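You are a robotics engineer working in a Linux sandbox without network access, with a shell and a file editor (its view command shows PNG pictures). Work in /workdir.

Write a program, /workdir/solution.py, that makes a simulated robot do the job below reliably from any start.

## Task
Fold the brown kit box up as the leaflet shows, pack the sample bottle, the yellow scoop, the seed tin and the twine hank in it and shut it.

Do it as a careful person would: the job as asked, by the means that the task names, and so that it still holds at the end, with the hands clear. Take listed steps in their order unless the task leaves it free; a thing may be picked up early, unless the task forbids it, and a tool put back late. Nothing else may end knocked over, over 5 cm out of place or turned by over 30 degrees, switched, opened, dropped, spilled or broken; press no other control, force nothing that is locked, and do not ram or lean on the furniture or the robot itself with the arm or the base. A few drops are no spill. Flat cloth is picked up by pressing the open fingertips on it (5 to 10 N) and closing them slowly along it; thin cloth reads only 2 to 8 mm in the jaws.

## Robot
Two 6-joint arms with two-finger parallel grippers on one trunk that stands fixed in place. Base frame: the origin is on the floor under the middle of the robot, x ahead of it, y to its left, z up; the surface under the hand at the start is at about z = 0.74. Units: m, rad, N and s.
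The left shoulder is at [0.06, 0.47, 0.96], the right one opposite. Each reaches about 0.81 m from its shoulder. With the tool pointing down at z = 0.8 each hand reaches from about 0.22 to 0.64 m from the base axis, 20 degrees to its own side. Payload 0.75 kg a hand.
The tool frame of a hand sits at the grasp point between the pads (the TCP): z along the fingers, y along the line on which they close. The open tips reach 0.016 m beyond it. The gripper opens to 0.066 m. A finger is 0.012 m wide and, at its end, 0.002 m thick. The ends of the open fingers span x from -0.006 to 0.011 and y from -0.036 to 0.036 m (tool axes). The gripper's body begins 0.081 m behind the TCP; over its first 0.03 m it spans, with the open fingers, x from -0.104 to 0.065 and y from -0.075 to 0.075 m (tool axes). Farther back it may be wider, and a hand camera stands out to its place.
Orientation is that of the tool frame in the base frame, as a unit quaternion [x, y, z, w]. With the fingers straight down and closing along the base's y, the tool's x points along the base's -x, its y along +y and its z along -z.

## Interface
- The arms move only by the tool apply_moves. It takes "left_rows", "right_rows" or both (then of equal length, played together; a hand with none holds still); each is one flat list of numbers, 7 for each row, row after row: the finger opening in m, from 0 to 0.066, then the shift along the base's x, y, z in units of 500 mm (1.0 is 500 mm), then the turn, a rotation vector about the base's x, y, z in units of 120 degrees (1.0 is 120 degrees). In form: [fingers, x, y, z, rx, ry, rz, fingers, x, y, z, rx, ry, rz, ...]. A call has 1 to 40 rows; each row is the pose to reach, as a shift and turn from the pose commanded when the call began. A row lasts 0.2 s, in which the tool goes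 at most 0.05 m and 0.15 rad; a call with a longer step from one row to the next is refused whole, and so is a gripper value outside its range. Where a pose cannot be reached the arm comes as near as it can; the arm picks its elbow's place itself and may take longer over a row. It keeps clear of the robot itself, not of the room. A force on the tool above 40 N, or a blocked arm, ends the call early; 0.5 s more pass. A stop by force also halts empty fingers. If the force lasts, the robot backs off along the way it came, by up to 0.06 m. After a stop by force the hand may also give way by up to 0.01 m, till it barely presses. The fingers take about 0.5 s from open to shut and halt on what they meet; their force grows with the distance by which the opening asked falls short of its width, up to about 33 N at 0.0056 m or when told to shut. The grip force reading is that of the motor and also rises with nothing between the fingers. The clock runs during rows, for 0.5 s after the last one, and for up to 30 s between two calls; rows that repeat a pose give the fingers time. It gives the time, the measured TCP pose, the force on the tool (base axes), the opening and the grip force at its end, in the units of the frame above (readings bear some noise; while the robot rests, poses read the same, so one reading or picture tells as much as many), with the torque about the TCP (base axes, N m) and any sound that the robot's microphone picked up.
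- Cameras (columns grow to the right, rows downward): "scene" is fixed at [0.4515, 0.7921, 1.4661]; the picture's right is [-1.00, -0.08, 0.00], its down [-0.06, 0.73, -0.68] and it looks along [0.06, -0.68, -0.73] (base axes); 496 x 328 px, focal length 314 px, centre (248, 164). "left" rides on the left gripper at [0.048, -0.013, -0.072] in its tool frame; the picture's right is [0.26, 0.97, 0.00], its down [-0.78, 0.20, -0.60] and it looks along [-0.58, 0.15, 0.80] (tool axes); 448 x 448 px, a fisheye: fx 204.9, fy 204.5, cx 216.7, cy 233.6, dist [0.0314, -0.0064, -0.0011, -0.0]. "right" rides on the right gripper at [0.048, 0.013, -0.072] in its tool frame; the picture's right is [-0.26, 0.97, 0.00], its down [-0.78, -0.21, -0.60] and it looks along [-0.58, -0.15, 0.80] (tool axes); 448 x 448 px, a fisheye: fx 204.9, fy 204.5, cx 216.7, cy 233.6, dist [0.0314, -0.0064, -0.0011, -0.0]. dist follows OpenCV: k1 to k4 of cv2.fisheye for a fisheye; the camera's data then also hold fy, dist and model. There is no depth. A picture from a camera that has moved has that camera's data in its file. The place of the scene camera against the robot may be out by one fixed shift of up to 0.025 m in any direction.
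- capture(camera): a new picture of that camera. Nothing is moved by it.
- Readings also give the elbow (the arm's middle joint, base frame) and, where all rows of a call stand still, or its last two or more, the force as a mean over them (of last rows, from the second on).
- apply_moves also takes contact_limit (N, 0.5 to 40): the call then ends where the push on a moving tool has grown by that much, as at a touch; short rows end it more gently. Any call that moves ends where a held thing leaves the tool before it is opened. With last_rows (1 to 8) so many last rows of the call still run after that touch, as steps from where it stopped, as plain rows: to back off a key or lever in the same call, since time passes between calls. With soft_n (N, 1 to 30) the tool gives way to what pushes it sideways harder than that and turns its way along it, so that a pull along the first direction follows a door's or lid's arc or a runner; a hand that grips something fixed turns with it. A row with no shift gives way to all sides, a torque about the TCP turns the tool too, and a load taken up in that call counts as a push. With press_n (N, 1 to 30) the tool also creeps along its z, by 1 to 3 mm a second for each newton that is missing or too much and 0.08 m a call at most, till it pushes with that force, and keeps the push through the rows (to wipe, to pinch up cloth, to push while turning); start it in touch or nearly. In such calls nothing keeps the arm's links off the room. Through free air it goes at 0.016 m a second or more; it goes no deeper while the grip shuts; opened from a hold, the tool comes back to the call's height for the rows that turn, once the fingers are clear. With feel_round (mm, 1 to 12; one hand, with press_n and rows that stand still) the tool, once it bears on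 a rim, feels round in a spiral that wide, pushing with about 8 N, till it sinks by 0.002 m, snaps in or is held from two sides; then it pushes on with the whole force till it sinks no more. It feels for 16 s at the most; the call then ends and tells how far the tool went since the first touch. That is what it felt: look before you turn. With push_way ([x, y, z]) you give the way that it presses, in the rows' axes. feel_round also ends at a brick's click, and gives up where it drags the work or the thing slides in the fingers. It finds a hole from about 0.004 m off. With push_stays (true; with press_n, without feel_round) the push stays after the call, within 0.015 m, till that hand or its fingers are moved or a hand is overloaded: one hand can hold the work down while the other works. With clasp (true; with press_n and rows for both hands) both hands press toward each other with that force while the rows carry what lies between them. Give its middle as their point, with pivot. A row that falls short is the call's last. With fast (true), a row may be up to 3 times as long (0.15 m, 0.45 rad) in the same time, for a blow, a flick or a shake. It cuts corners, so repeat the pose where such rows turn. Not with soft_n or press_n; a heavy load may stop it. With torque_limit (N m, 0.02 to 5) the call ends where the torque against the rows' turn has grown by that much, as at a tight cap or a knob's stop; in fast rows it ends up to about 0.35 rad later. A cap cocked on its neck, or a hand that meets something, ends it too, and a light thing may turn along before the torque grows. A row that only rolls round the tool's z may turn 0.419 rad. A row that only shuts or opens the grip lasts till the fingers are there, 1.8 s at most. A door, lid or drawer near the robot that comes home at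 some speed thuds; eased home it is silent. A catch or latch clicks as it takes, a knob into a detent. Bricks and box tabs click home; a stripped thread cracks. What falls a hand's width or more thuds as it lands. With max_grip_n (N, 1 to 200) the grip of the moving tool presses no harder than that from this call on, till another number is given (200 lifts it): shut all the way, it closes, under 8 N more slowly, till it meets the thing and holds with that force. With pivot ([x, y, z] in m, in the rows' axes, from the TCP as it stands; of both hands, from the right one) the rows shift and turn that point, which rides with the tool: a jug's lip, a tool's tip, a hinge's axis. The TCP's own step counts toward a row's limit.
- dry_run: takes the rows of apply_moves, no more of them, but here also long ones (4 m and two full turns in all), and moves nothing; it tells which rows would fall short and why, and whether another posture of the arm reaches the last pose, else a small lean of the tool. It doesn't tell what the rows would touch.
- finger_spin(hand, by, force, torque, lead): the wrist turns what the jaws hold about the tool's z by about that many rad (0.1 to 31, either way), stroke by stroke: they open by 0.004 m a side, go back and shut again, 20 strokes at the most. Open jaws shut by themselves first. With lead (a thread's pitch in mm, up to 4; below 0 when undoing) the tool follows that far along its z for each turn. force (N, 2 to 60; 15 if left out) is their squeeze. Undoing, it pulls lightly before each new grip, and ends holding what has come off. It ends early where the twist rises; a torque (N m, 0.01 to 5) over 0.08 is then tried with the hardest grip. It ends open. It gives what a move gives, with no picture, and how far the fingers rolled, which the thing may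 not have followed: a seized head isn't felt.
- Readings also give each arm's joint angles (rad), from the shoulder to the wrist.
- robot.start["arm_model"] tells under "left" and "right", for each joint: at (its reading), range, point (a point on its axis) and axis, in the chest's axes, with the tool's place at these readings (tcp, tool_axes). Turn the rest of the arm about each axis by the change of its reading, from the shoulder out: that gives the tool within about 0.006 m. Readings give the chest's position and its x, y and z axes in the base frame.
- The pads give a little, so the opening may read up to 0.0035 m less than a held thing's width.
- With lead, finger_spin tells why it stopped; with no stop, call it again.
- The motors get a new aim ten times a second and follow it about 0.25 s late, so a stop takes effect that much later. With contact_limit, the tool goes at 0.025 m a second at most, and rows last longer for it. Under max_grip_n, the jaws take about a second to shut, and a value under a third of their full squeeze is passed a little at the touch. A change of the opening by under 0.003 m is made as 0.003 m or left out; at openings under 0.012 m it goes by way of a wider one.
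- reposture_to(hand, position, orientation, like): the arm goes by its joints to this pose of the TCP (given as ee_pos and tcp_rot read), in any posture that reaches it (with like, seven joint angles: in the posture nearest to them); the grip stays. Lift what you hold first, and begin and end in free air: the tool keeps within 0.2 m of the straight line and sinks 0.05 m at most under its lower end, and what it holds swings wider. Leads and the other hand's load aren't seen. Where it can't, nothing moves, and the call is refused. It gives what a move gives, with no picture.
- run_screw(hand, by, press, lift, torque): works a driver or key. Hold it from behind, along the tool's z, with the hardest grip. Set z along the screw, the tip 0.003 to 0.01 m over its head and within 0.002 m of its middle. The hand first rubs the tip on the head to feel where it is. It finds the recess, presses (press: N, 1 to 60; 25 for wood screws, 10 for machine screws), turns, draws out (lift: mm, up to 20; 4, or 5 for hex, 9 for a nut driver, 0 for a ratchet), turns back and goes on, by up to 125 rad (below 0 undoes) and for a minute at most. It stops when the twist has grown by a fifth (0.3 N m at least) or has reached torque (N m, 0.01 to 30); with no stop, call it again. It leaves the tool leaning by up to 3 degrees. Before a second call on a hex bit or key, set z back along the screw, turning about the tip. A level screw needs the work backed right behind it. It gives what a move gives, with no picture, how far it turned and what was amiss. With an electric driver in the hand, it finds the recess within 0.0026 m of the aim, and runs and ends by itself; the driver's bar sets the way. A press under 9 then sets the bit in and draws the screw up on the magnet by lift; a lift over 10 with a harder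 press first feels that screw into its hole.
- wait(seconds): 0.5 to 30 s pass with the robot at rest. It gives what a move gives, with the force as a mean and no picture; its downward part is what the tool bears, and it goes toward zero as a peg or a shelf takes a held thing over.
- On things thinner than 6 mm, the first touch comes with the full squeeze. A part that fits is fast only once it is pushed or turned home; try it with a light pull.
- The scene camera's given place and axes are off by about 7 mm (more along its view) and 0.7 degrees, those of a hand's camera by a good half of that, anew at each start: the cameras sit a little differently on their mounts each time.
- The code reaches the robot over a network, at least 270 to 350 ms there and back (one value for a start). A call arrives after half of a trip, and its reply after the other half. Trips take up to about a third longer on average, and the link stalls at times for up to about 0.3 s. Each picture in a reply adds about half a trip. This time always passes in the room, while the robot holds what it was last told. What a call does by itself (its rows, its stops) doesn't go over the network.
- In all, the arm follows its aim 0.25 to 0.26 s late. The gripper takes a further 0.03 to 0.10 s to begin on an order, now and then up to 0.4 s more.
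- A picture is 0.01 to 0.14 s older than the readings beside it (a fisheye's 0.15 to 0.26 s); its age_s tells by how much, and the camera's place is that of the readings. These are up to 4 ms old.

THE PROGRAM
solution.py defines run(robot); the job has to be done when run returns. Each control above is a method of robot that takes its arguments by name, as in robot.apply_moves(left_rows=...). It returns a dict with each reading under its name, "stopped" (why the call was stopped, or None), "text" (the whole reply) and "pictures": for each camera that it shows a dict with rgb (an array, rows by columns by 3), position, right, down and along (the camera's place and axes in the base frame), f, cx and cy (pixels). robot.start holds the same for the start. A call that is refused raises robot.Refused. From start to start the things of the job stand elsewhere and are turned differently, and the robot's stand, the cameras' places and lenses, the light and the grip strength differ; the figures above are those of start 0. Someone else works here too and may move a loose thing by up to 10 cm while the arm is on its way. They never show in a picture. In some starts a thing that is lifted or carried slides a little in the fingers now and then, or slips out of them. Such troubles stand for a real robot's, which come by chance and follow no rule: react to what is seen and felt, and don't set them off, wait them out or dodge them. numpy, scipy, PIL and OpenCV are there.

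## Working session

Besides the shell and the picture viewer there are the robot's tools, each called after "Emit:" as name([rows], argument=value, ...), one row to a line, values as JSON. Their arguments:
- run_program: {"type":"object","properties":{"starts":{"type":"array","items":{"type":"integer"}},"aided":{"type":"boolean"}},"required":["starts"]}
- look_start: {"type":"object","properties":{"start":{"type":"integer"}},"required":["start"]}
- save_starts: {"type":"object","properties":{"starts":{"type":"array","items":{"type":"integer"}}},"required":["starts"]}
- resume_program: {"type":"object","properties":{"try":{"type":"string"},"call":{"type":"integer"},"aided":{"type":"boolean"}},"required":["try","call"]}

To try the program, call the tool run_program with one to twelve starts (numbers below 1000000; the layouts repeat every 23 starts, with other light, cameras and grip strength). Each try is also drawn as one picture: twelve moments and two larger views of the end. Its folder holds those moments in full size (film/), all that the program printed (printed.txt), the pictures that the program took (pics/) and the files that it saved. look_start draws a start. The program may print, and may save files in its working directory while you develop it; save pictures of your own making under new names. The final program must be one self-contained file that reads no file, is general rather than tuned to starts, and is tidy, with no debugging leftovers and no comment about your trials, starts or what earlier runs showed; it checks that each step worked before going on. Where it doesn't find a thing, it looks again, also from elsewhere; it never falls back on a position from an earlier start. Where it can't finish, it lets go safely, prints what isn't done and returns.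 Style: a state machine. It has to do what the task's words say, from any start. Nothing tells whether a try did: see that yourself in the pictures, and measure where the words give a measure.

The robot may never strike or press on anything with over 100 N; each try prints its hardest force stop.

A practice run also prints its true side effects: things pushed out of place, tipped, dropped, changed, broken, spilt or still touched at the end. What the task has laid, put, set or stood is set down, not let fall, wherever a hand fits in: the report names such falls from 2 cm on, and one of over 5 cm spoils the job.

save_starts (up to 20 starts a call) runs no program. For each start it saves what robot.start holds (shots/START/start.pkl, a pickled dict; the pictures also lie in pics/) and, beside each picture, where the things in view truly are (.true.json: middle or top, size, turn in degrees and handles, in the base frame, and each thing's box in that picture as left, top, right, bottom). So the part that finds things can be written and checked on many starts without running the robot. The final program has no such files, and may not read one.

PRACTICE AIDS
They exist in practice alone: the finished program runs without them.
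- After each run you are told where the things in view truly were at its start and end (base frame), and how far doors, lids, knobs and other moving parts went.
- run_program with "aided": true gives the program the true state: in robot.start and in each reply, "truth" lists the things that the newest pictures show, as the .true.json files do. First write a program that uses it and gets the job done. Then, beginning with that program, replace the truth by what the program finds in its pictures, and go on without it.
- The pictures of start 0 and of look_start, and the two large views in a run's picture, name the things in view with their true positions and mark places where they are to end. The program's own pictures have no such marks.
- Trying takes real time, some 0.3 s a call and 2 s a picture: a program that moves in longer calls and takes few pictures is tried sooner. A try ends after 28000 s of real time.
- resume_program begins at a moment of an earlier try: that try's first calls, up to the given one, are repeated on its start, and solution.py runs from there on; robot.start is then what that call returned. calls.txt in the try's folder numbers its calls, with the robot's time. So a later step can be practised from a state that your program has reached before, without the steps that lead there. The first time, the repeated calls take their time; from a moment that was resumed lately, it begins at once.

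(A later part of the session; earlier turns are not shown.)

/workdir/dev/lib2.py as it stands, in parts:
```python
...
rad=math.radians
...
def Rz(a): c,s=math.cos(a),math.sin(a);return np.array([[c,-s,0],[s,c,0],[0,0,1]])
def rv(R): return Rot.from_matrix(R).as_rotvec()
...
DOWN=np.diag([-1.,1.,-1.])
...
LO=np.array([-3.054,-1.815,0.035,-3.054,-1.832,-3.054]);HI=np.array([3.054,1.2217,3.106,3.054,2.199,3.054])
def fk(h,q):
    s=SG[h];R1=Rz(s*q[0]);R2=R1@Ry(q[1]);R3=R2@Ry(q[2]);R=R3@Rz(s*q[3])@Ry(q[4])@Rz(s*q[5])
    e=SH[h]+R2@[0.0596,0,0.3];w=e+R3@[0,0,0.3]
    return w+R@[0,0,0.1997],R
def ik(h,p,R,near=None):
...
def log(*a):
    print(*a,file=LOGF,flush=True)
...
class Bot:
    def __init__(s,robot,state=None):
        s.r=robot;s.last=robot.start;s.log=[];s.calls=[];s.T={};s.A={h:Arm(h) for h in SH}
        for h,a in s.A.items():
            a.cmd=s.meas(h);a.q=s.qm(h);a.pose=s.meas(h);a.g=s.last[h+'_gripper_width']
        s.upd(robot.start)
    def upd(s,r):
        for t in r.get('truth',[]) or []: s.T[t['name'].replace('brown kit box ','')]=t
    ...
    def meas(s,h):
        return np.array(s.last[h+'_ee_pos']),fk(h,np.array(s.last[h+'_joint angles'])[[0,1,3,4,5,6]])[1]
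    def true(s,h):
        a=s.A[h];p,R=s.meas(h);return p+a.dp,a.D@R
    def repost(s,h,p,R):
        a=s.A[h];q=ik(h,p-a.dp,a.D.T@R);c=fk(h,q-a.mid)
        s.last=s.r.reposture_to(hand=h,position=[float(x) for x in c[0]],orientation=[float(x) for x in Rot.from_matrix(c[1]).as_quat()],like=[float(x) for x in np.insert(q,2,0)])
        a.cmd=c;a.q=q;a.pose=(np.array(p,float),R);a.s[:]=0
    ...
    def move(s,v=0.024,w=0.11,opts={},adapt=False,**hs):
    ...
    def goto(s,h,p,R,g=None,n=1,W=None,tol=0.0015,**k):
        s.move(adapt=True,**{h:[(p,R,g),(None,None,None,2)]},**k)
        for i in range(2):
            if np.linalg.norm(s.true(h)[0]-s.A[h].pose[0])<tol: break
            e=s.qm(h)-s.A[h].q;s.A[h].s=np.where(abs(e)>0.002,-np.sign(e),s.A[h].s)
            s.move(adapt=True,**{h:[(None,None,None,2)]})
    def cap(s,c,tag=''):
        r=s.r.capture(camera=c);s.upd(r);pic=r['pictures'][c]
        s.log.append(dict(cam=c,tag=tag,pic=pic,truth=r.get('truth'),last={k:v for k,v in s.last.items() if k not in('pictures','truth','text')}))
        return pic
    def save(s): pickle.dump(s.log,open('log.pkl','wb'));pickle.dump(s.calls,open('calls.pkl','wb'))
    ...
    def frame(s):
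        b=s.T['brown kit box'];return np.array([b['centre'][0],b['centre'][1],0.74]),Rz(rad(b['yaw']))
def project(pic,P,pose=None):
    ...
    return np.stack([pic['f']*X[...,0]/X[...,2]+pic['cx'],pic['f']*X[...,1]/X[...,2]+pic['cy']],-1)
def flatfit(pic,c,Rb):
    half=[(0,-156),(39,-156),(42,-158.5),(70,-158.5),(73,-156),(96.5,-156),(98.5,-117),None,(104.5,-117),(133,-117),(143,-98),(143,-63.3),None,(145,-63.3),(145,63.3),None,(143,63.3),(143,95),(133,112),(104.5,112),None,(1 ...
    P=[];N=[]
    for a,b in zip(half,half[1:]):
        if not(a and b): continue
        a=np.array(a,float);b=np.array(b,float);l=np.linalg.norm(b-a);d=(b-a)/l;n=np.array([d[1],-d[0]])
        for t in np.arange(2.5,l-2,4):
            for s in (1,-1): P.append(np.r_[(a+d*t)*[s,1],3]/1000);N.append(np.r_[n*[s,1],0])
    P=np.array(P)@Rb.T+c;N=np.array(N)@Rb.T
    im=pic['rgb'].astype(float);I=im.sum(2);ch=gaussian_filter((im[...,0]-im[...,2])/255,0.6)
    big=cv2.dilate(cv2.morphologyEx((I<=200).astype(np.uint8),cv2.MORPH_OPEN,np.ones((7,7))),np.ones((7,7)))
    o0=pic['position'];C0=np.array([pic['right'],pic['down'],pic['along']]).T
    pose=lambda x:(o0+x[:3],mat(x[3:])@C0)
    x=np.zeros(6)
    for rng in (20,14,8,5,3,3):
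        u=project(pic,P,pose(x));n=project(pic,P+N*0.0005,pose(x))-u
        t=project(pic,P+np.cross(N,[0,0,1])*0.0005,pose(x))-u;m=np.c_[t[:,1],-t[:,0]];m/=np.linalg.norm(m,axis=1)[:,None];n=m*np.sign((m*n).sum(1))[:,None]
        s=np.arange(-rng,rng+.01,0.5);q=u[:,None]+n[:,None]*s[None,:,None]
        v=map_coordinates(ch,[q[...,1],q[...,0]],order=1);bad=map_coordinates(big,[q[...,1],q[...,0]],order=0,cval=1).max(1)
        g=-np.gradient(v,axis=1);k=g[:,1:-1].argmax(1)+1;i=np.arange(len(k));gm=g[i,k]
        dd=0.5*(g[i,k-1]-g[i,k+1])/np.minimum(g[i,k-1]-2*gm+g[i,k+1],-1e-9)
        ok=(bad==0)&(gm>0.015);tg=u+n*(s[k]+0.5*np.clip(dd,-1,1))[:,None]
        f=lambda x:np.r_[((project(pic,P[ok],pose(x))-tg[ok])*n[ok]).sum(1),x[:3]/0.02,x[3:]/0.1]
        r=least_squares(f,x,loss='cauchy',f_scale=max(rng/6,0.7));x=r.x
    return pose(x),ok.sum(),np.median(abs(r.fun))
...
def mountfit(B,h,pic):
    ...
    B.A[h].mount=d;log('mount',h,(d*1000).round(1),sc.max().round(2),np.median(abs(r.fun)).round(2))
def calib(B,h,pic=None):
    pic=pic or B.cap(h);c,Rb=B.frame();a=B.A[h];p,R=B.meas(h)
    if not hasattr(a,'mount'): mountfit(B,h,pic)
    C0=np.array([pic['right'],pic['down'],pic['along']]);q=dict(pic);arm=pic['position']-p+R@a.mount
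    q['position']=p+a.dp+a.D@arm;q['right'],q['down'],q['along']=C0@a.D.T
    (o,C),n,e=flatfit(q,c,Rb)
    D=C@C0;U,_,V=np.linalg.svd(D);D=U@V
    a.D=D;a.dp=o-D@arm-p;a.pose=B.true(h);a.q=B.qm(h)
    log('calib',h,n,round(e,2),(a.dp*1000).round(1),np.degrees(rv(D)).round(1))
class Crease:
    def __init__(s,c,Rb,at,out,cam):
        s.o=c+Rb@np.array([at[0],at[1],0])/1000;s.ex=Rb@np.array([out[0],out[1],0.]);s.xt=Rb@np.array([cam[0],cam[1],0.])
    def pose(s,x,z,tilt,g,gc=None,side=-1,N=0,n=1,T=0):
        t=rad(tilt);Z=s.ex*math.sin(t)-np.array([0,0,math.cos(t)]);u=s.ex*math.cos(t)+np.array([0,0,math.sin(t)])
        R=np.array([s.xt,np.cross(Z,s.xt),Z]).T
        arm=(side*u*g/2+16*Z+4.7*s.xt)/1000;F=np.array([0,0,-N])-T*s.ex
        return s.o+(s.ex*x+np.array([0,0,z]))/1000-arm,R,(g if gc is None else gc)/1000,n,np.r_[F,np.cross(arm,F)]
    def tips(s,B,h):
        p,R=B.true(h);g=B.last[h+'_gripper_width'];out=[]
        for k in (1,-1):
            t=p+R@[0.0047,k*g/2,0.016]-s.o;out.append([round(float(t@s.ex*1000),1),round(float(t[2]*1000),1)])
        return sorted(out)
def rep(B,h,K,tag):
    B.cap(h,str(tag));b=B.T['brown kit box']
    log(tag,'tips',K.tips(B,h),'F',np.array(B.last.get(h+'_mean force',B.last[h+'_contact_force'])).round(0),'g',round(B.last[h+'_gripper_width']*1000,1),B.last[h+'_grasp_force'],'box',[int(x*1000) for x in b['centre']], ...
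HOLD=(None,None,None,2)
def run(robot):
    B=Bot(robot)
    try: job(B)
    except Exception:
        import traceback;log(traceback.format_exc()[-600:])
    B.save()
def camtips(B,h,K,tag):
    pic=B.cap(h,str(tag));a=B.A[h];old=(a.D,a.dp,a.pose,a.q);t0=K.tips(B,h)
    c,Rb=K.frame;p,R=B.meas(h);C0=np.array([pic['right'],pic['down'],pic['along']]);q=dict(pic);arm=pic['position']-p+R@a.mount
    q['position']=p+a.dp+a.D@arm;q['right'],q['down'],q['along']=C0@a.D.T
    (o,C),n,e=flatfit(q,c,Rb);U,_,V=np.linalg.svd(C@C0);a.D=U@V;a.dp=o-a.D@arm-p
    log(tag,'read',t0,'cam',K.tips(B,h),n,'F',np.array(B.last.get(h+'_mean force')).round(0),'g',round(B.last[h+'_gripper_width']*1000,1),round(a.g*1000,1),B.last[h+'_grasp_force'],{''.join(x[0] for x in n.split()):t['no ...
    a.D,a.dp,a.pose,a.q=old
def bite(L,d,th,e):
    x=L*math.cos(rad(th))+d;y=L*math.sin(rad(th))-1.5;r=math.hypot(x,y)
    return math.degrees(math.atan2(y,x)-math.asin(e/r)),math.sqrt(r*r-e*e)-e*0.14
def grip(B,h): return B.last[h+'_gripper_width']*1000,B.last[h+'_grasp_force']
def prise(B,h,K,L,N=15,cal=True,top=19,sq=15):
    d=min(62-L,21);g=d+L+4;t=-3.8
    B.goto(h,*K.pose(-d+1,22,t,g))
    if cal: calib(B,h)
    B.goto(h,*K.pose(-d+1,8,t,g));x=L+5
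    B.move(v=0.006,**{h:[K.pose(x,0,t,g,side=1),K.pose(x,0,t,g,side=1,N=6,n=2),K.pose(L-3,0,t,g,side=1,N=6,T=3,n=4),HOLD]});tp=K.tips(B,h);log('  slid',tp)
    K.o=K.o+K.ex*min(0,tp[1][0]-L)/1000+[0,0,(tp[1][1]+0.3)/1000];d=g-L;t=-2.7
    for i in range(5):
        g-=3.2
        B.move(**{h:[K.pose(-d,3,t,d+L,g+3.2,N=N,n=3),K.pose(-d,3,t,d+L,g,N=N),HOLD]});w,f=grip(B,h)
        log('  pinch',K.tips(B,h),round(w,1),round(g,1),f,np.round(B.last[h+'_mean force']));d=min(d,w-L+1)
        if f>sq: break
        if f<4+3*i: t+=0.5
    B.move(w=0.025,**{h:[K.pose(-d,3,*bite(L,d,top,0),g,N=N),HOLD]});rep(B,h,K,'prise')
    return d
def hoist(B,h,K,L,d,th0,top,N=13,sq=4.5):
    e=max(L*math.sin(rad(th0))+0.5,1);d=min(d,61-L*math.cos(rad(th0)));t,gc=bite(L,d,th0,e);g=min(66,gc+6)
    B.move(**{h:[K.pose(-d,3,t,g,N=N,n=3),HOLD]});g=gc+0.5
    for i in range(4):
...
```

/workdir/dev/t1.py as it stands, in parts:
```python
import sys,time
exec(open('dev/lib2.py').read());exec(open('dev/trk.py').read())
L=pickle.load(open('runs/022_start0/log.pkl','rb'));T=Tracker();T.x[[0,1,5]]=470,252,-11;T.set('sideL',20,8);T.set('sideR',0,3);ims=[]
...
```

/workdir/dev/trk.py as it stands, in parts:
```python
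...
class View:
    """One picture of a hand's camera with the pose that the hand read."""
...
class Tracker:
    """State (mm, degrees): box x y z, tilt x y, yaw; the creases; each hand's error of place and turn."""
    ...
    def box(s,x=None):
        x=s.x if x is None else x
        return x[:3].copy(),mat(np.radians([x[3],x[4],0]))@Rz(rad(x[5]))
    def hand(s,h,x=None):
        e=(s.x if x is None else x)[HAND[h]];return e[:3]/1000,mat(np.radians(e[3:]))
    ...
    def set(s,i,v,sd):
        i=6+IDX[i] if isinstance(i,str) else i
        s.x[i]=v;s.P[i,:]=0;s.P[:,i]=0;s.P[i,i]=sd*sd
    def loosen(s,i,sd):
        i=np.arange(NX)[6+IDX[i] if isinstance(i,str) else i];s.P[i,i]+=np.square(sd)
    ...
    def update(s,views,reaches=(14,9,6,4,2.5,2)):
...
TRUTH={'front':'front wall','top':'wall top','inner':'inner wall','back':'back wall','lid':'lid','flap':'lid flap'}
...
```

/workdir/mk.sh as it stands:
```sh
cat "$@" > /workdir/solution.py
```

View /workdir/v/a.png

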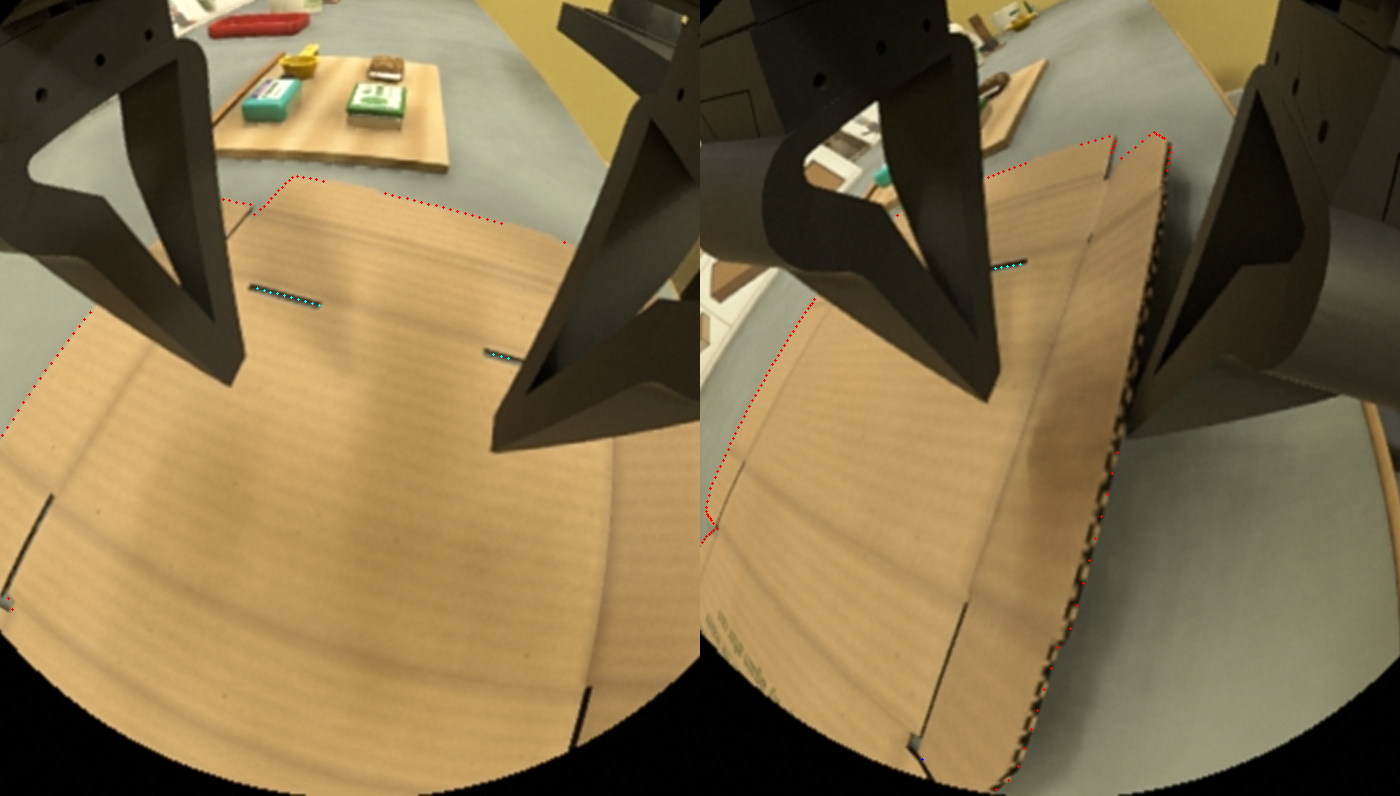

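```bash
cd /workdir && python3 - <<'EOF'
s=open('dev/lib2.py').read()
a=s.index('def flatfit');b=s.index('FINGER=')
s=s[:a]+s[b:]
a=s.index('def calib');b=s.index('class Crease')
s=s[:a]+s[b:]
a=s.index('def rep(')
s=s[:a]
s=s.replace("""        b=s.T['brown kit box'];return np.array([b['centre'][0],b['centre'][1],0.74]),Rz(rad(b['yaw']))""","""        c,R=s.trk.box();return c/1000,R""")
s=s.replace("        s.upd(robot.start)\n","        s.upd(robot.start);s.trk=Tracker();s.seen={}\n")
open('dev/lib3.py','w').write(s)
open('dev/exp.py','w').write('''
HOLD=(None,None,None,2)
def grip(B,h): return round(B.last[h+'_gripper_width']*1000,1),B.last[h+'_grasp_force']
def short(n): return n[:2]+n[-1] if n[-1] in 'LR' else n[:3]
def look(B,h,tag='',aid=True):
    pic=B.cap(h,str(tag));a=B.A[h];T=B.trk;p,R=B.meas(h)
    if not hasattr(a,'mount'): mountfit(B,h,pic)
    if h in B.seen:
        p0,R0=B.seen[h];d=np.linalg.norm(p-p0)/0.05+np.linalg.norm(rv(R@R0.T))/0.3;T.loosen(HAND[h],np.array([1,1,1,.5,.5,.5])*min(0.5+d,3))
    B.seen[h]=(p,R);b=B.T['brown kit box'];t=1+b['tilt']
    for i,v,sd in ((0,b['centre'][0]*1000,1),(1,b['centre'][1]*1000,1),(5,b['yaw'],.5)): T.set(i,v,sd)
    T.set(2,b['centre'][2]*1000-1.5 if b['centre'][2]>0.7425 else 740,.2 if b['centre'][2]<0.7425 else 1);T.set(3,0,b['tilt']+.1);T.set(4,0,b['tilt']+.1)
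    for n,w in TRUTH.items():
        if w in B.T: T.set(n,B.T[w]['now'],.5)
    v=View(pic,p,R,a.mount);q=T.update([(h,v)]);B.log[-1].update(x=T.x.copy(),mount=a.mount,pR=(p,R))
    old=(a.dp,a.D);a.dp,a.D=T.hand(h);a.pose=(a.pose[0]+a.dp-old[0],a.D@old[1].T@a.pose[1])
    return q
def state(B):
    b=B.T['brown kit box']
    return f"box {int(b['centre'][0]*1000)},{int(b['centre'][1]*1000)},{int(b['centre'][2]*1000)-741} {int(b['yaw'])} t{b['tilt']} "+' '.join(f"{short(n)}={B.T[w]['now']}" for n,w in TRUTH.items() if w in B.T and abs(B.T[w]['now'])>0.9 and (B.T[w]['now']!=B.said.get(n) or 0)) + (B.said.update({n:B.T[w]['now'] for n,w in TRUTH.items() if w in B.T}) or '')
def rep(B,h,K,tag,cal=False):
    if cal: q=look(B,h,tag)
    else: B.cap(h,str(tag))
    log(tag,K.tips(B,h) if K else '','F',[int(x) for x in B.last.get(h+'_mean force',B.last[h+'_contact_force'])],'g',*grip(B,h),state(B),(q[0],round(q[1],2)) if cal else '')
def crease(B,at,out,cam):
    return Crease(*B.frame(),at,out,cam)
def run(robot):
    B=Bot(robot);B.said={}
    try: job(B)
    except Exception:
        import traceback;log(traceback.format_exc()[-500:])
    B.save()
def straddle(K,L,a,th,beta,sq=0,N=0,n=1):
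    t,b=rad(th),rad(beta);e=(L-a)*math.sin(b)-3*math.cos(b);g=(L-a)*math.cos(b)+3*math.sin(b)-0.14*e
    return K.pose(a*math.cos(t)-1.5*math.sin(t),1.5+a*math.sin(t)+1.5*math.cos(t),th-beta,g,g-sq,N=N,n=n)
''')
EOF
cat > dev/e8.py <<'EOF'
def job(B):
    h='left'
    B.last=B.r.apply_moves(left_rows=[0.058,0,0,0.01,0,0,0, 0.066,0,0,0.02,0,0,0, 0.066,-0.02,0,0.05,0,0,0, 0.066,-0.03,0,0.1,0,0,0, 0.066,-0.03,0,0.19,0,0,0]);B.A[h].g=0.066
    B.cap('scene');c=np.array([.468,.254,.74]);R0=Rz(rad(-101))@DOWN
    B.repost(h,c+[0,0,0.12],R0);rep(B,h,None,'top',1);K=crease(B,(-101.5,0),(-1,0),(0,1));L=43.5
    B.goto(h,*K.pose(50,45,-27,40,side=1));rep(B,h,K,'above',1);K=crease(B,(-101.5,0),(-1,0),(0,1))
    B.goto(h,*K.pose(42,4,-27,40,side=1));rep(B,h,K,'out',1);K=crease(B,(-101.5,0),(-1,0),(0,1))
    B.move(v=0.005,left=[K.pose(31,3,-27,30,side=1),straddle(K,L,17,26,53,-4,n=2),straddle(K,L,17,26,53,n=3),HOLD]);rep(B,h,K,'in',1)
    for th in (35,45,55,65,75,85):
        B.move(w=0.05,left=[straddle(K,L,17,th-5,53),straddle(K,L,17,th,53),HOLD]);rep(B,h,K,th);log('      M',B.last[h+'_moment'])
    for th in (75,65,55,45):
        B.move(w=0.05,left=[straddle(K,L,17,th,53),HOLD]);rep(B,h,K,th,th==45)
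    K=crease(B,(-101.5,0),(-1,0),(0,1))
    B.move(w=0.05,left=[straddle(K,L,17,55,80,-20),HOLD]);rep(B,h,K,'free')
    for th,be in ((70,80),(90,80),(105,80),(120,80),(130,84),(120,80),(105,80),(90,80)):
        B.move(w=0.08,left=[straddle(K,L,20,th-8,be,1),straddle(K,L,20,th,be,1),HOLD]);rep(B,h,K,th)
    B.move(left=[K.pose(0,18,0,40,side=0,n=4),K.pose(0,80,0,60,side=0),HOLD]);rep(B,h,K,'free',1)
    B.r.wait(seconds=20);rep(B,h,K,'wait')
EOF
bash mk.sh dev/lib3.py dev/trk.py dev/exp.py dev/e8.py
cat > last.sh <<'EOF'
for d in $(ls -dt /workdir/runs/*/ | head -${2:-1} | tac); do echo "== $d"; cat $d/out.txt | cut -c1-${1:-200} | sed 's/\], \[/|/; s/tips //; s/\[\[/[/; s/\]\]/]/; s/\. / /g; s/, /,/g'; done; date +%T
EOF
```

```text
(no output)
```

Emit:
resume_program(try="014_start0", call=44, aided=true)

```text
start 0: the program ran to its end; ended at 158 s after 56 calls; force stops 0; side effects: none; picture: runs/023_start0/film.png
truly, at the start (base frame, m): brown kit box middle [0.47, 0.252, 0.741], turned -11.0 degrees; sample bottle middle [0.573, -0.021, 0.759], turned -90.0 degrees; brown kit box inside top [0.47, 0.254, 0.743], turned -11.0 degrees; yellow scoop middle [0.574, -0.127, 0.759], turned -90.0 degrees; seed tin middle [0.488, -0.013, 0.759], turned -90.0 degrees; twine hank middle [0.489, -0.123, 0.759], turned -90.0 degrees; brown kit box left front ear middle [0.332, 0.187, 0.741], turned to -0.0 degrees (shut 90.0, open 0.0); brown kit box left side middle [0.349, 0.276, 0.741], turned to 0.0 degrees (shut 90.0, open 0.0); brown kit box wall top middle [0.448, 0.141, 0.741], turned to -0.0 degrees (shut 90.0, open 0.0); brown kit box inner wall middle [0.444, 0.117, 0.741], turned to -0.0 degrees (shut 90.0, open 0.0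); brown kit box front wall middle [0.453, 0.166, 0.741], turned to -0.0 degrees (shut 90.0, open 0.0); goods board middle [0.528, -0.068, 0.748], turned -90.0 degrees; brown kit box left back ear middle [0.366, 0.362, 0.741], turned to 0.0 degrees (shut 90.0, open 0.0); brown kit box back wall middle [0.487, 0.339, 0.741], turned to -0.0 degrees (shut 90.0, open 0.0); brown kit box right front ear middle [0.574, 0.14, 0.741], turned to -0.0 degrees (shut 90.0, open 0.0); brown kit box right side middle [0.591, 0.229, 0.741], turned to 0.0 degrees (shut 90.0, open 0.0)
truly, at the end (base frame, m): brown kit box middle [0.467, 0.231, 0.742], turned -12.0 degrees; sample bottle middle [0.573, -0.021, 0.759], turned -90.0 degrees; brown kit box inside top [0.467, 0.233, 0.743], turned -12.0 degrees; yellow scoop middle [0.574, -0.128, 0.759], turned -90.0 degrees; seed tin middle [0.488, -0.013, 0.759], turned -90.0 degrees; twine hank middle [0.489, -0.123, 0.759], turned -90.0 degrees; brown kit box left side middle [0.361, 0.253, 0.762], turned to 71.6 degrees (shut 90.0, open 0.0); brown kit box left back ear middle [0.379, 0.339, 0.762], turned to -0.7 degrees (shut 90.0, open 0.0); brown kit box left front ear middle [0.342, 0.165, 0.762], turned to -0.6 degrees (shut 90.0, open 0.0); brown kit box front wall middle [0.449, 0.145, 0.742], turned to 0.0 degrees (shut 90.0, open 0.0); brown kit box back wall middle [0.485, 0.318, 0.742], turned to -0.0 degrees (shut 90.0, open 0.0); brown kit box wall top middle [0.444, 0.12, 0.742], turned to 0.0 degrees (shut 90.0, open 0.0); brown kit box inner wall middle [0.439, 0.096, 0.742], turned to 0.0 degrees (shut 90.0, open 0.0); brown kit box left lid wing middle [0.392, 0.424, 0.742], turned to 0.0 degrees (shut 90.0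, open 0.0); brown kit box lid middle [0.502, 0.399, 0.741], turned to 0.0 degrees (shut 90.0, open 0.0); brown kit box right side middle [0.588, 0.206, 0.742], turned to 2.5 degrees (shut 90.0, open 0.0)
truly, parts that move: brown kit box left front ear turns from 90 (shut) to 0 (open) degrees: -0 at the start, -0.6 to -0 on the way, -0.6 at the end; brown kit box left side turns from 90 (shut) to 0 (open) degrees: 0 at the start, 0 to 134.7 on the way, 71.6 at the end; brown kit box wall top turns from 90 (shut) to 0 (open) degrees: -0 at the start, -0 to -0 on the way, 0 at the end; brown kit box inner wall turns from 90 (shut) to 0 (open) degrees: -0 at the start, -0 to -0 on the way, 0 at the end; brown kit box front wall turns from 90 (shut) to 0 (open) degrees: -0 at the start, -0.1 to 0.1 on the way, 0 at the end; brown kit box left back ear turns from 90 (shut) to 0 (open) degrees: 0 at the start, -0.7 to 0 on the way, -0.7 at the end; brown kit box back wall turns from 90 (shut) to 0 (open) degrees: -0 at the start, -0 to -0 on the way, -0 at the end; brown kit box right front ear turns from 90 (shut) to 0 (open) degrees: -0 at the start, -0 to -0 on the way, 0 at the end
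```

```bash
cd /workdir && bash last.sh 150
```

```text
== /workdir/runs/023_start0/
mount left [-0.7  0.8 -2.7] 1.31 0.26
top  F [12,-6,-2] g 66.0 0.0 box 468,254,1 -11 t0 siR=2.5 siL=26.0 (126,0.92)
above [8.9,63.3|43.8,43.9] F [0,2,-6] g 40.0 0.1 box 468,254,1 -11 t0  (138,0.92)
out [5.2,21.5|40.8,3.3] F [-2,4,4] g 40.0 0.2 box 468,254,1 -11 t0  (104,0.93)
in [15.0,9.6|29.2,2.4] F [2,0,3] g 16.0 1.7 box 470,253,0 -11 t0 siL=22.7 (101,0.96)
35 [12.9,14.3|28.1,9.2] F [-1,2,-6] g 16.0 2.8 box 467,252,1 -11 t0 siL=29.6 
      M [-0.39,-0.2,-0.15]
45 [10.3,15.0|27.3,12.6] F [-8,6,6] g 17.2 6.2 box 466,250,0 -11 t0 siL=34.4 
      M [-0.32,-0.51,-0.05]
55 [8.4,16.9|25.5,17.6] F [-9,7,5] g 17.2 9.1 box 465,248,0 -10 t0 siL=43.2 
      M [-0.26,-0.6,-0.01]
65 [5.6,18.0|22.5,21.6] F [-9,7,6] g 17.2 8.9 box 465,247,0 -10 t0 siL=53.0 
      M [-0.22,-0.63,0.02]
75 [2.9,18.9|18.7,25.3] F [-9,9,7] g 17.0 8.5 box 464,245,0 -11 t0 siL=63.0 
      M [-0.21,-0.57,0.11]
85 [-0.2,19.0|14.2,28.0] F [-10,7,8] g 17.0 8.6 box 464,245,0 -11 t0 siL=73.0 
      M [-0.11,-0.59,0.11]
  ! stopped in row 5 (left hand): the held thing left the tool; the commanded pose is now the measu
75 [3.1,19.8|18.3,26.1] F [0,0,1] g 16.4 3.8 box 464,245,0 -11 t0 siL=64.1 
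65 [2.9,24.3|18.6,27.5] F [10,-6,-6] g 16.0 1.8 box 467,242,3 -11 t1 siL=53.1 
  ! stopped in row 4 (left hand): the held thing left the tool; the commanded pose is now the measu
55 [6.3,23.7|21.9,24.5] F [-4,4,-1] g 15.6 1.1 box 466,243,3 -11 t1 siL=45.6 
45 [14.0,20.7|29.1,19.0] F [8,-6,-6] g 15.2 0.1 box 470,244,1 -11 t0 siL=37.5 (87,0.94)
free [-2.6,24.0|17.6,14.3] F [1,0,3] g 22.4 0.1 box 488,243,1 -9 t0 siL=37.3 
  ! stopped in row 5 (left hand): the held thing left the tool; the commanded pose is now the measu
70 [-2.2,29.3|1.3,28.5] F [4,-3,2] g 3.6 25.9 box 482,234,1 -11 t0 siL=65.8 
90 [-5.5,28.2|0.0,29.1] F [-8,7,7] g 5.6 13.3 box 477,231,0 -11 t0 siL=80.8 
105 [-10.0,26.4|-5.0,28.6] F [-8,7,8] g 5.4 13.4 box 474,230,0 -11 t0 siL=96.8 
120 [-11.3,21.7|-8.1,24.3] F [-11,6,6] g 4.2 9.4 box 466,230,0 -11 t0 siL=117.7 
130 [-12.7,17.6|-11.4,18.9] F [-15,8,4] g 1.8 33.4 box 462,231,1 -12 t0 siL=134.7 
120 [-9.7,20.1|-7.0,22.4] F [-14,8,3] g 3.6 6.8 box 465,230,2 -12 t1 siL=121.2 
105 [-4.9,22.0|-1.8,23.5] F [-13,8,2] g 3.4 6.0 box 464,230,1 -12 t0 siL=108.5 
  ! stopped in row 7 (left hand): the held thing left the tool; the commanded pose is now the measu
90 [2.1,24.6|4.9,24.8] F [1,0,1] g 2.8 4.1 box 463,232,1 -12 t0 siL=92.2 
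free [-30.7,85.5|29.7,85.2] F [-2,1,-8] g 60.4 0.0 box 467,231,1 -12 t0 siL=71.6 (138,0.9)
wait [-30.7,85.5|29.7,85.2] F [-2,1,-8] g 60.4 0.0 box 467,231,1 -12 t0  
02:17:04
```

```bash
cd /workdir
cat > dev/e8.py <<'EOF'
def onface(r,th,k):
    t=rad(th);return r*math.cos(t)+k*math.sin(t),1.5+r*math.sin(t)-k*math.cos(t)
def job(B):
    h='left'
    B.last=B.r.apply_moves(left_rows=[0.058,0,0,0.01,0,0,0, 0.066,0,0,0.02,0,0,0, 0.066,-0.02,0,0.05,0,0,0, 0.066,-0.03,0,0.1,0,0,0, 0.066,-0.03,0,0.19,0,0,0]);B.A[h].g=0.066
    B.cap('scene');c=np.array([.468,.254,.74]);R0=Rz(rad(-101))@DOWN
    B.repost(h,c+[0,0,0.12],R0);rep(B,h,None,'top',1);K=crease(B,(-101.5,0),(-1,0),(0,1));L=43.5
    B.goto(h,*K.pose(44,30,-27,40,side=1));rep(B,h,K,'above',1);K=crease(B,(-101.5,0),(-1,0),(0,1))
    B.move(v=0.008,left=[K.pose(42,4,-27,40,side=1),K.pose(31,3,-27,30,side=1),straddle(K,L,18,26,53,-4,n=2),straddle(K,L,18,26,53,n=2)]+[straddle(K,L,19,th,53) for th in (36,46,56)]+[HOLD]);rep(B,h,K,'in')
    B.move(w=0.09,left=[straddle(K,L,22,th,be,sq,N=2) for th,be,sq in ((66,58,1),(78,66,2),(90,74,3),(102,80,4),(116,83,6),(130,84,8))]+[HOLD]);rep(B,h,K,'twist',1)
    K=crease(B,(-101.5,0),(-1,0),(0,1))
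    B.move(left=[K.pose(*onface(24,135,1.5),46,3,0,side=1,N=10,T=2,n=3),HOLD]);rep(B,h,K,'load')
    B.move(w=0.09,left=[K.pose(*onface(24,th,1.5),t,g,side=1,N=15,T=T,n=2) for th,t,g,T in ((142,40,14,3),(150,28,24,2),(165,10,38,0),(178,2,45,0))]+[HOLD]);rep(B,h,K,'flat')
    B.move(left=[K.pose(*onface(24,178,1.5),2,45,side=1,N=20,n=2),HOLD]);rep(B,h,K,'harder')
    B.move(v=0.012,left=[K.pose(*onface(24,170,1.5),2,55,side=1,n=2),K.pose(*onface(26,130,3),0,60,side=1),K.pose(10,35,0,60,side=1),K.pose(15,90,0,60,side=1),HOLD]);rep(B,h,K,'free',1)
    B.move(left=[(np.array([.40,.10,.92]),DOWN,.066),HOLD])
    B.repost('right',np.array([.38,-.06,.96]),np.array([[0,1,0],[0,0,1],[1,0,0.]]))
    B.move(right=[HOLD]);B.cap('right','side');B.log[-1]['L']=B.meas('left')
    B.move(left=[(None,Rz(rad(-90))@DOWN),HOLD,HOLD]);B.cap('right','front');B.log[-1]['L']=B.meas('left')
EOF
bash mk.sh dev/lib3.py dev/trk.py dev/exp.py dev/e8.py
```

```text
(no output)
```

Emit:
resume_program(try="014_start0", call=44, aided=true)

```text
start 0: the program ran to its end; ended at 111 s after 25 calls; force stops 0; side effects: none; picture: runs/024_start0/film.png
truly, at the start (base frame, m): brown kit box middle [0.47, 0.252, 0.741], turned -11.0 degrees; sample bottle middle [0.573, -0.021, 0.759], turned -90.0 degrees; brown kit box inside top [0.47, 0.254, 0.743], turned -11.0 degrees; yellow scoop middle [0.574, -0.127, 0.759], turned -90.0 degrees; seed tin middle [0.488, -0.013, 0.759], turned -90.0 degrees; twine hank middle [0.489, -0.123, 0.759], turned -90.0 degrees; brown kit box left front ear middle [0.332, 0.187, 0.741], turned to -0.0 degrees (shut 90.0, open 0.0); brown kit box left side middle [0.349, 0.276, 0.741], turned to 0.0 degrees (shut 90.0, open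 0.0); brown kit box wall top middle [0.448, 0.141, 0.741], turned to -0.0 degrees (shut 90.0, open 0.0); brown kit box inner wall middle [0.444, 0.117, 0.741], turned to -0.0 degrees (shut 90.0, open 0.0); brown kit box front wall middle [0.453, 0.166, 0.741], turned to -0.0 degrees (shut 90.0, open 0.0); goods board middle [0.528, -0.068, 0.748], turned -90.0 degrees; brown kit box left back ear middle [0.366, 0.362, 0.741], turned to 0.0 degrees (shut 90.0, open 0.0); brown kit box back wall middle [0.487, 0.339, 0.741], turned to -0.0 degrees (shut 90.0, open 0.0); brown kit box right front ear middle [0.574, 0.14, 0.741], turned to -0.0 degrees (shut 90.0, open 0.0); brown kit box right side middle [0.591, 0.229, 0.741], turned to 0.0 degrees (shut 90.0, open 0.0)
truly, at the end (base frame, m): brown kit box middle [0.499, 0.232, 0.742], turned -12.0 degrees; sample bottle middle [0.573, -0.021, 0.759], turned -90.0 degrees; brown kit box inside top [0.5, 0.233, 0.743], turned -12.0 degrees; yellow scoop middle [0.574, -0.127, 0.759], turned -90.0 degrees; seed tin middle [0.488, -0.013, 0.759], turned -90.0 degrees; twine hank middle [0.489, -0.123, 0.759], turned -90.0 degrees; brown kit box left front ear middle [0.376, 0.165, 0.762], turned to -1.3 degrees (shut 90.0, open 0.0); brown kit box inner wall middle [0.471, 0.097, 0.742], turned to -0.0 degrees (shut 90.0, open 0.0); brown kit box wall top middle [0.476, 0.121, 0.742], turned to -0.0 degrees (shut 90.0, open 0.0); brown kit box front wall middle [0.481, 0.145, 0.742], turned to 0.0 degrees (shut 90.0, open 0.0); brown kit box left side middle [0.395, 0.253, 0.763], turned to 77.6 degrees (shut 90.0, open 0.0); brown kit box right front ear middle [0.601, 0.118, 0.742], turned to -0.0 degrees (shut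 90.0, open 0.0); goods board middle [0.528, -0.068, 0.748], turned -90.0 degrees; brown kit box left back ear middle [0.413, 0.339, 0.762], turned to -1.3 degrees (shut 90.0, open 0.0); brown kit box right side middle [0.62, 0.206, 0.742], turned to 2.6 degrees (shut 90.0, open 0.0); brown kit box back wall middle [0.517, 0.318, 0.742], turned to 0.0 degrees (shut 90.0, open 0.0)
truly, parts that move: brown kit box left front ear turns from 90 (shut) to 0 (open) degrees: -0 at the start, -4.5 to -0 on the way, -1.3 at the end; brown kit box left side turns from 90 (shut) to 0 (open) degrees: 0 at the start, 0 to 137.7 on the way, 77.6 at the end; brown kit box wall top turns from 90 (shut) to 0 (open) degrees: -0 at the start, -0 to -0 on the way, -0 at the end; brown kit box inner wall turns from 90 (shut) to 0 (open) degrees: -0 at the start, -0 to -0 on the way, -0 at the end; brown kit box front wall turns from 90 (shut) to 0 (open) degrees: -0 at the start, -0 to 0.1 on the way, 0 at the end; brown kit box left back ear turns from 90 (shut) to 0 (open) degrees: 0 at the start, -4.6 to 0 on the way, -1.3 at the end; brown kit box back wall turns from 90 (shut) to 0 (open) degrees: -0 at the start, -0 to -0 on the way, 0 at the end; brown kit box right front ear turns from 90 (shut) to 0 (open) degrees: -0 at the start, -0 to -0 on the way, -0 at the end
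```

```bash
cd /workdir && bash last.sh 150; python3 - <<'EOF'
import glob,os,pickle
exec(open('dev/lib3.py').read())
d=sorted(glob.glob('runs/*'),key=os.path.getmtime)[-1];L=pickle.load(open(d+'/log.pkl','rb'));ims=[]
for l,ax in zip(L[-2:],(0,1)):
    if 'L' not in l: continue
    p,R=l['L'];a,b=np.meshgrid(np.arange(-110,110,.4),np.arange(-130,30,.4));P=np.zeros(a.shape+(3,));P[...,ax]=a;P[...,2]=b
    P[...,1-ax]=(33*np.sign(R[:,1]@(l['pic']['position']-p)) if ax==0 else 5)
    u=project(l['pic'],p+P@R.T/1000).astype(np.float32);im=cv2.remap(l['pic']['rgb'][...,::-1],u[...,0],u[...,1],cv2.INTER_CUBIC);im=(255*(im/255.)**0.6).astype(np.uint8)
    for k in range(-100,101,20):
        for z in range(-124,17,20): cv2.circle(im,(int((k+110)/.4),int((z+130)/.4)),1,(0,0,255) if k else (0,255,0),-1)
    ims.append(im)
if ims: cv2.imwrite('v/a.png',np.hstack(ims))
EOF
```

```text
== /workdir/runs/024_start0/
mount left [-0.6  1  -2.7] 1.34 0.28
top  F [14,-7,-2] g 66.0 0.0 box 468,254,1 -11 t0 siR=2.5 siL=26.0 (125,0.92)
above [2.5,47.3|37.4,27.8] F [1,0,1] g 40.0 0.0 box 468,254,1 -11 t0  (128,0.93)
in [8.0,20.2|21.4,20.8] F [-7,8,7] g 13.4 7.1 box 470,247,0 -10 t0 siL=47.9 
twist [-13.9,18.0|-12.7,19.3] F [-14,8,7] g 1.8 33.0 box 455,246,0 -12 t0 siL=136.8 feL=-2.6 beL=-2.6 (15,0.88)
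load [-23.2,17.7|-22.0,18.9] F [18,-5,10] g 1.8 33.5 box 453,244,0 -13 t0 siL=137.7 feL=-4.5 beL=-4.6 
flat [-63.6,5.2|-20.2,7.1] F [0,-3,25] g 43.4 0.1 box 488,233,0 -12 t0 siR=2.6 siL=77.7 feL=-1.3 beL=-1.3 
harder [-64.0,5.2|-20.8,6.9] F [-1,-2,33] g 43.2 0.0 box 488,233,0 -12 t0  
free [-39.5,87.9|20.6,90.6] F [-1,1,-8] g 60.2 0.0 box 499,232,1 -12 t0 siL=77.6 (133,0.78)
02:27:13
```

View /workdir/v/a.png

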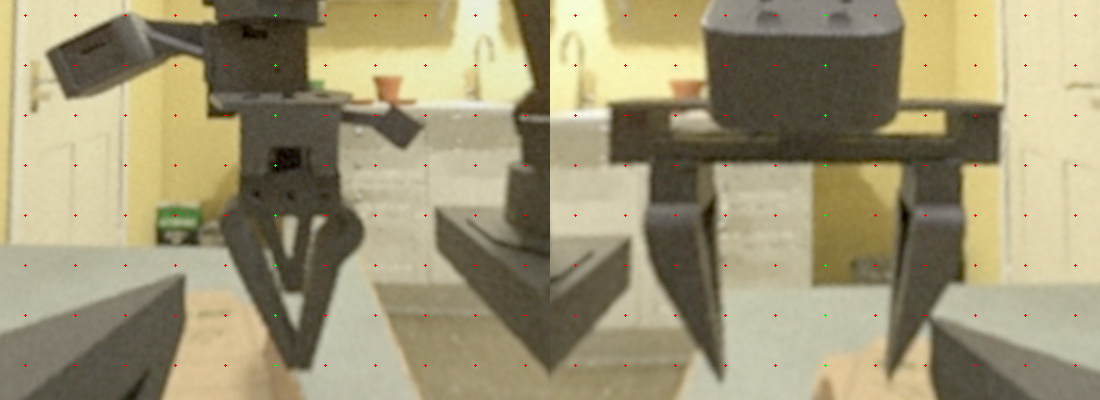

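```bash
cd /workdir
python3 - <<'EOF'
s=open('dev/lib3.py').read()
s=s.replace("side=-1,N=0,n=1,T=0):","side=-1,N=0,n=1,T=0,on=None):")
s=s.replace("np.r_[F,np.cross(arm,F)]","np.r_[F,np.cross(arm if on is None else arm+(on-side)*u*g/2000,F)]")
s+='''    def tilt(s,B,h):
        Z=B.true(h)[1][:,2];return math.degrees(math.atan2(Z@s.ex,-Z[2]))
'''
open('dev/lib3.py','w').write(s)
s=open('dev/exp.py').read()
s=s.replace("-0.14*e","-0.05*e")
s+='''
FLAPS={'sideR':((101.5,0),(1,0),43.5),'sideL':((-101.5,0),(-1,0),43.5),'inner':((0,-109.5),(0,-1),46.5),'flap':((0,232.5),(0,1),35),'wingR':((96.6,185),(1,0),33.4),'wingL':((-96.6,185),(-1,0),33.4)}
def angle(B,n): return B.T[TRUTH[n]]['now']+(B.T[TRUTH['top']]['now'] if n=='inner' else 0)
def pick_cam(B,h,at,out,poses):
    best=None
    for s in (1,-1):
        cam=(-out[1]*s,out[0]*s);K=crease(B,at,out,cam);q=B.A[h].q;cost=0
        for a in poses:
            q1=ik(h,*K.pose(*a)[:2])
            if q1 is None or (q1>HI-.08).any() or (q1<LO+.08).any(): cost=1e9;break
            cost+=abs(q1-q).max()+0.5*abs(q1[5]);q=q1
        if best is None or cost<best[0]: best=(cost,cam)
    return best[1] if best[0]<1e8 else None
def travel(B,h,p,R,g):
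    a=B.A[h];z=max(p[2],a.pose[0][2],0.84);q0=ik(h,np.r_[a.pose[0][:2],z]-a.dp,a.D.T@a.pose[1],a.q);q1=ik(h,np.r_[p[:2],z]-a.dp,a.D.T@R)
    n=max(1,int(abs(q1-q0).max()/0.3));way=[(np.r_[a.pose[0][:2],z],None)]
    for i in range(1,n+1):
        P,Q=fk(h,q0+(q1-q0)*i/n);way.append((np.r_[(P+a.dp)[:2],z],a.D@Q,g))
    B.move(v=0.045,w=0.14,adapt=True,**{h:way+[(p,R,g),HOLD]})
def bite(L,d,th,e):
    x=L*math.cos(rad(th))+d+1.5*math.sin(rad(th));y=L*math.sin(rad(th))-1.5-1.5*math.cos(rad(th));r=math.hypot(x,y)
    return math.degrees(math.atan2(y,x)-math.asin(e/r)),math.sqrt(r*r-e*e)
def lever(B,h,name,cam,N=17,T=4,top=62):
    at,out,L=FLAPS[name];K=crease(B,at,out,cam)
    travel(B,h,*K.pose(L+3,24,-2.6,66,side=1)[:3]);look(B,h,'hover');K=crease(B,at,out,cam);th0=angle(B,name)
    if th0>19: return th0
    xe=L*math.cos(rad(th0))+1.5*math.sin(rad(th0));d=66-xe-2.5;t=-2.6;e=L*math.sin(rad(th0))
    B.goto(h,*K.pose(-d,12,t,66))
    way=[K.pose(-d,3,t,66)];ts=[]
    for i in range(3):
        B.move(v=0.006,**{h:way+[K.pose(-d,3,t,66,N=N-3,on=0,n=1+2*(i==0)),HOLD]});way=[];t1=K.tilt(B,h);tp=K.tips(B,h);ts.append(round(t1,1))
        K.o=K.o+[0,0,(tp[0][1]+tp[1][1]-3)/2000];big=abs(t1-t)>0.3;t=t1+(0.3*np.sign(t1-t) if big else 0)
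        if not big: break
    log(name,'from',th0,'tilts',ts,tp,[int(x) for x in B.last[h+'_mean force']]);off=t+2.6;g=66-1.5;d=-tp[0][0];ps=[]
    for i in range(4):
        g-=5.5 if i==0 else 3.2
        B.move(**{h:[K.pose(-d,3,t,d+xe+(2 if i==0 else 0),B.A[h].g*1000,N=N,T=T,n=2),K.pose(-d,3,t,d+xe,g,N=N,T=T),HOLD]});w,f=grip(B,h);ps.append((w,f,K.tips(B,h)[1]));d=min(d,w-xe+1)
        if f>9: break
        if f<4: t+=0.4;off+=0.4
    log('   pinch',ps)
    if f>5:
        g0=bite(L,d,th0,e)[1]-g;th=th0
        for stop in (17,36,top):
            way=[]
            while th<stop:
                th+=2.5 if stop<20 else 4;t,gc=bite(L,d,th,e)
                if gc-g<3.6: g-=3.1;d-=0.3
                way.append(K.pose(-d,3,t+off,gc,g,N=N,T=T))
            ok=B.move(**{h:way+[HOLD]});rep(B,h,K,'   %d'%th)
            if grip(B,h)[1]<2 and stop<top or not ok: break
    p,R=B.true(h);t=K.tilt(B,h);w=grip(B,h)[0]
    B.move(**{h:[K.pose(-d,3,t,w,w+3,N=5,n=2),K.pose(-d,3,max(t-12,0),min(w+10,66),N=2,n=2),K.pose(-d,12,max(t-25,0),66,n=2),K.pose(-d,45,0,66),HOLD]})
    rep(B,h,None,'   free');return angle(B,name)
'''
open('dev/exp.py','w').write(s)
EOF
cat > dev/e9.py <<'EOF'
def job(B):
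    h='left';B.repost('right',np.array([0.35,-0.3,0.95]),DOWN);B.repost(h,np.array([0.40,0.25,0.95]),DOWN);rep(B,h,None,'top',1)
    for name in ('sideR','sideL','inner','flap'):
        at,out,L=FLAPS[name];cam=pick_cam(B,h,at,out,[(-20,30,0,66),(-20,3,45,60)])
        if not cam: log(name,'unreachable');continue
        for i in range(3):
            if lever(B,h,name,cam)>19: break
EOF
bash mk.sh dev/lib3.py dev/trk.py dev/exp.py dev/e9.py
```

```text
(no output)
```

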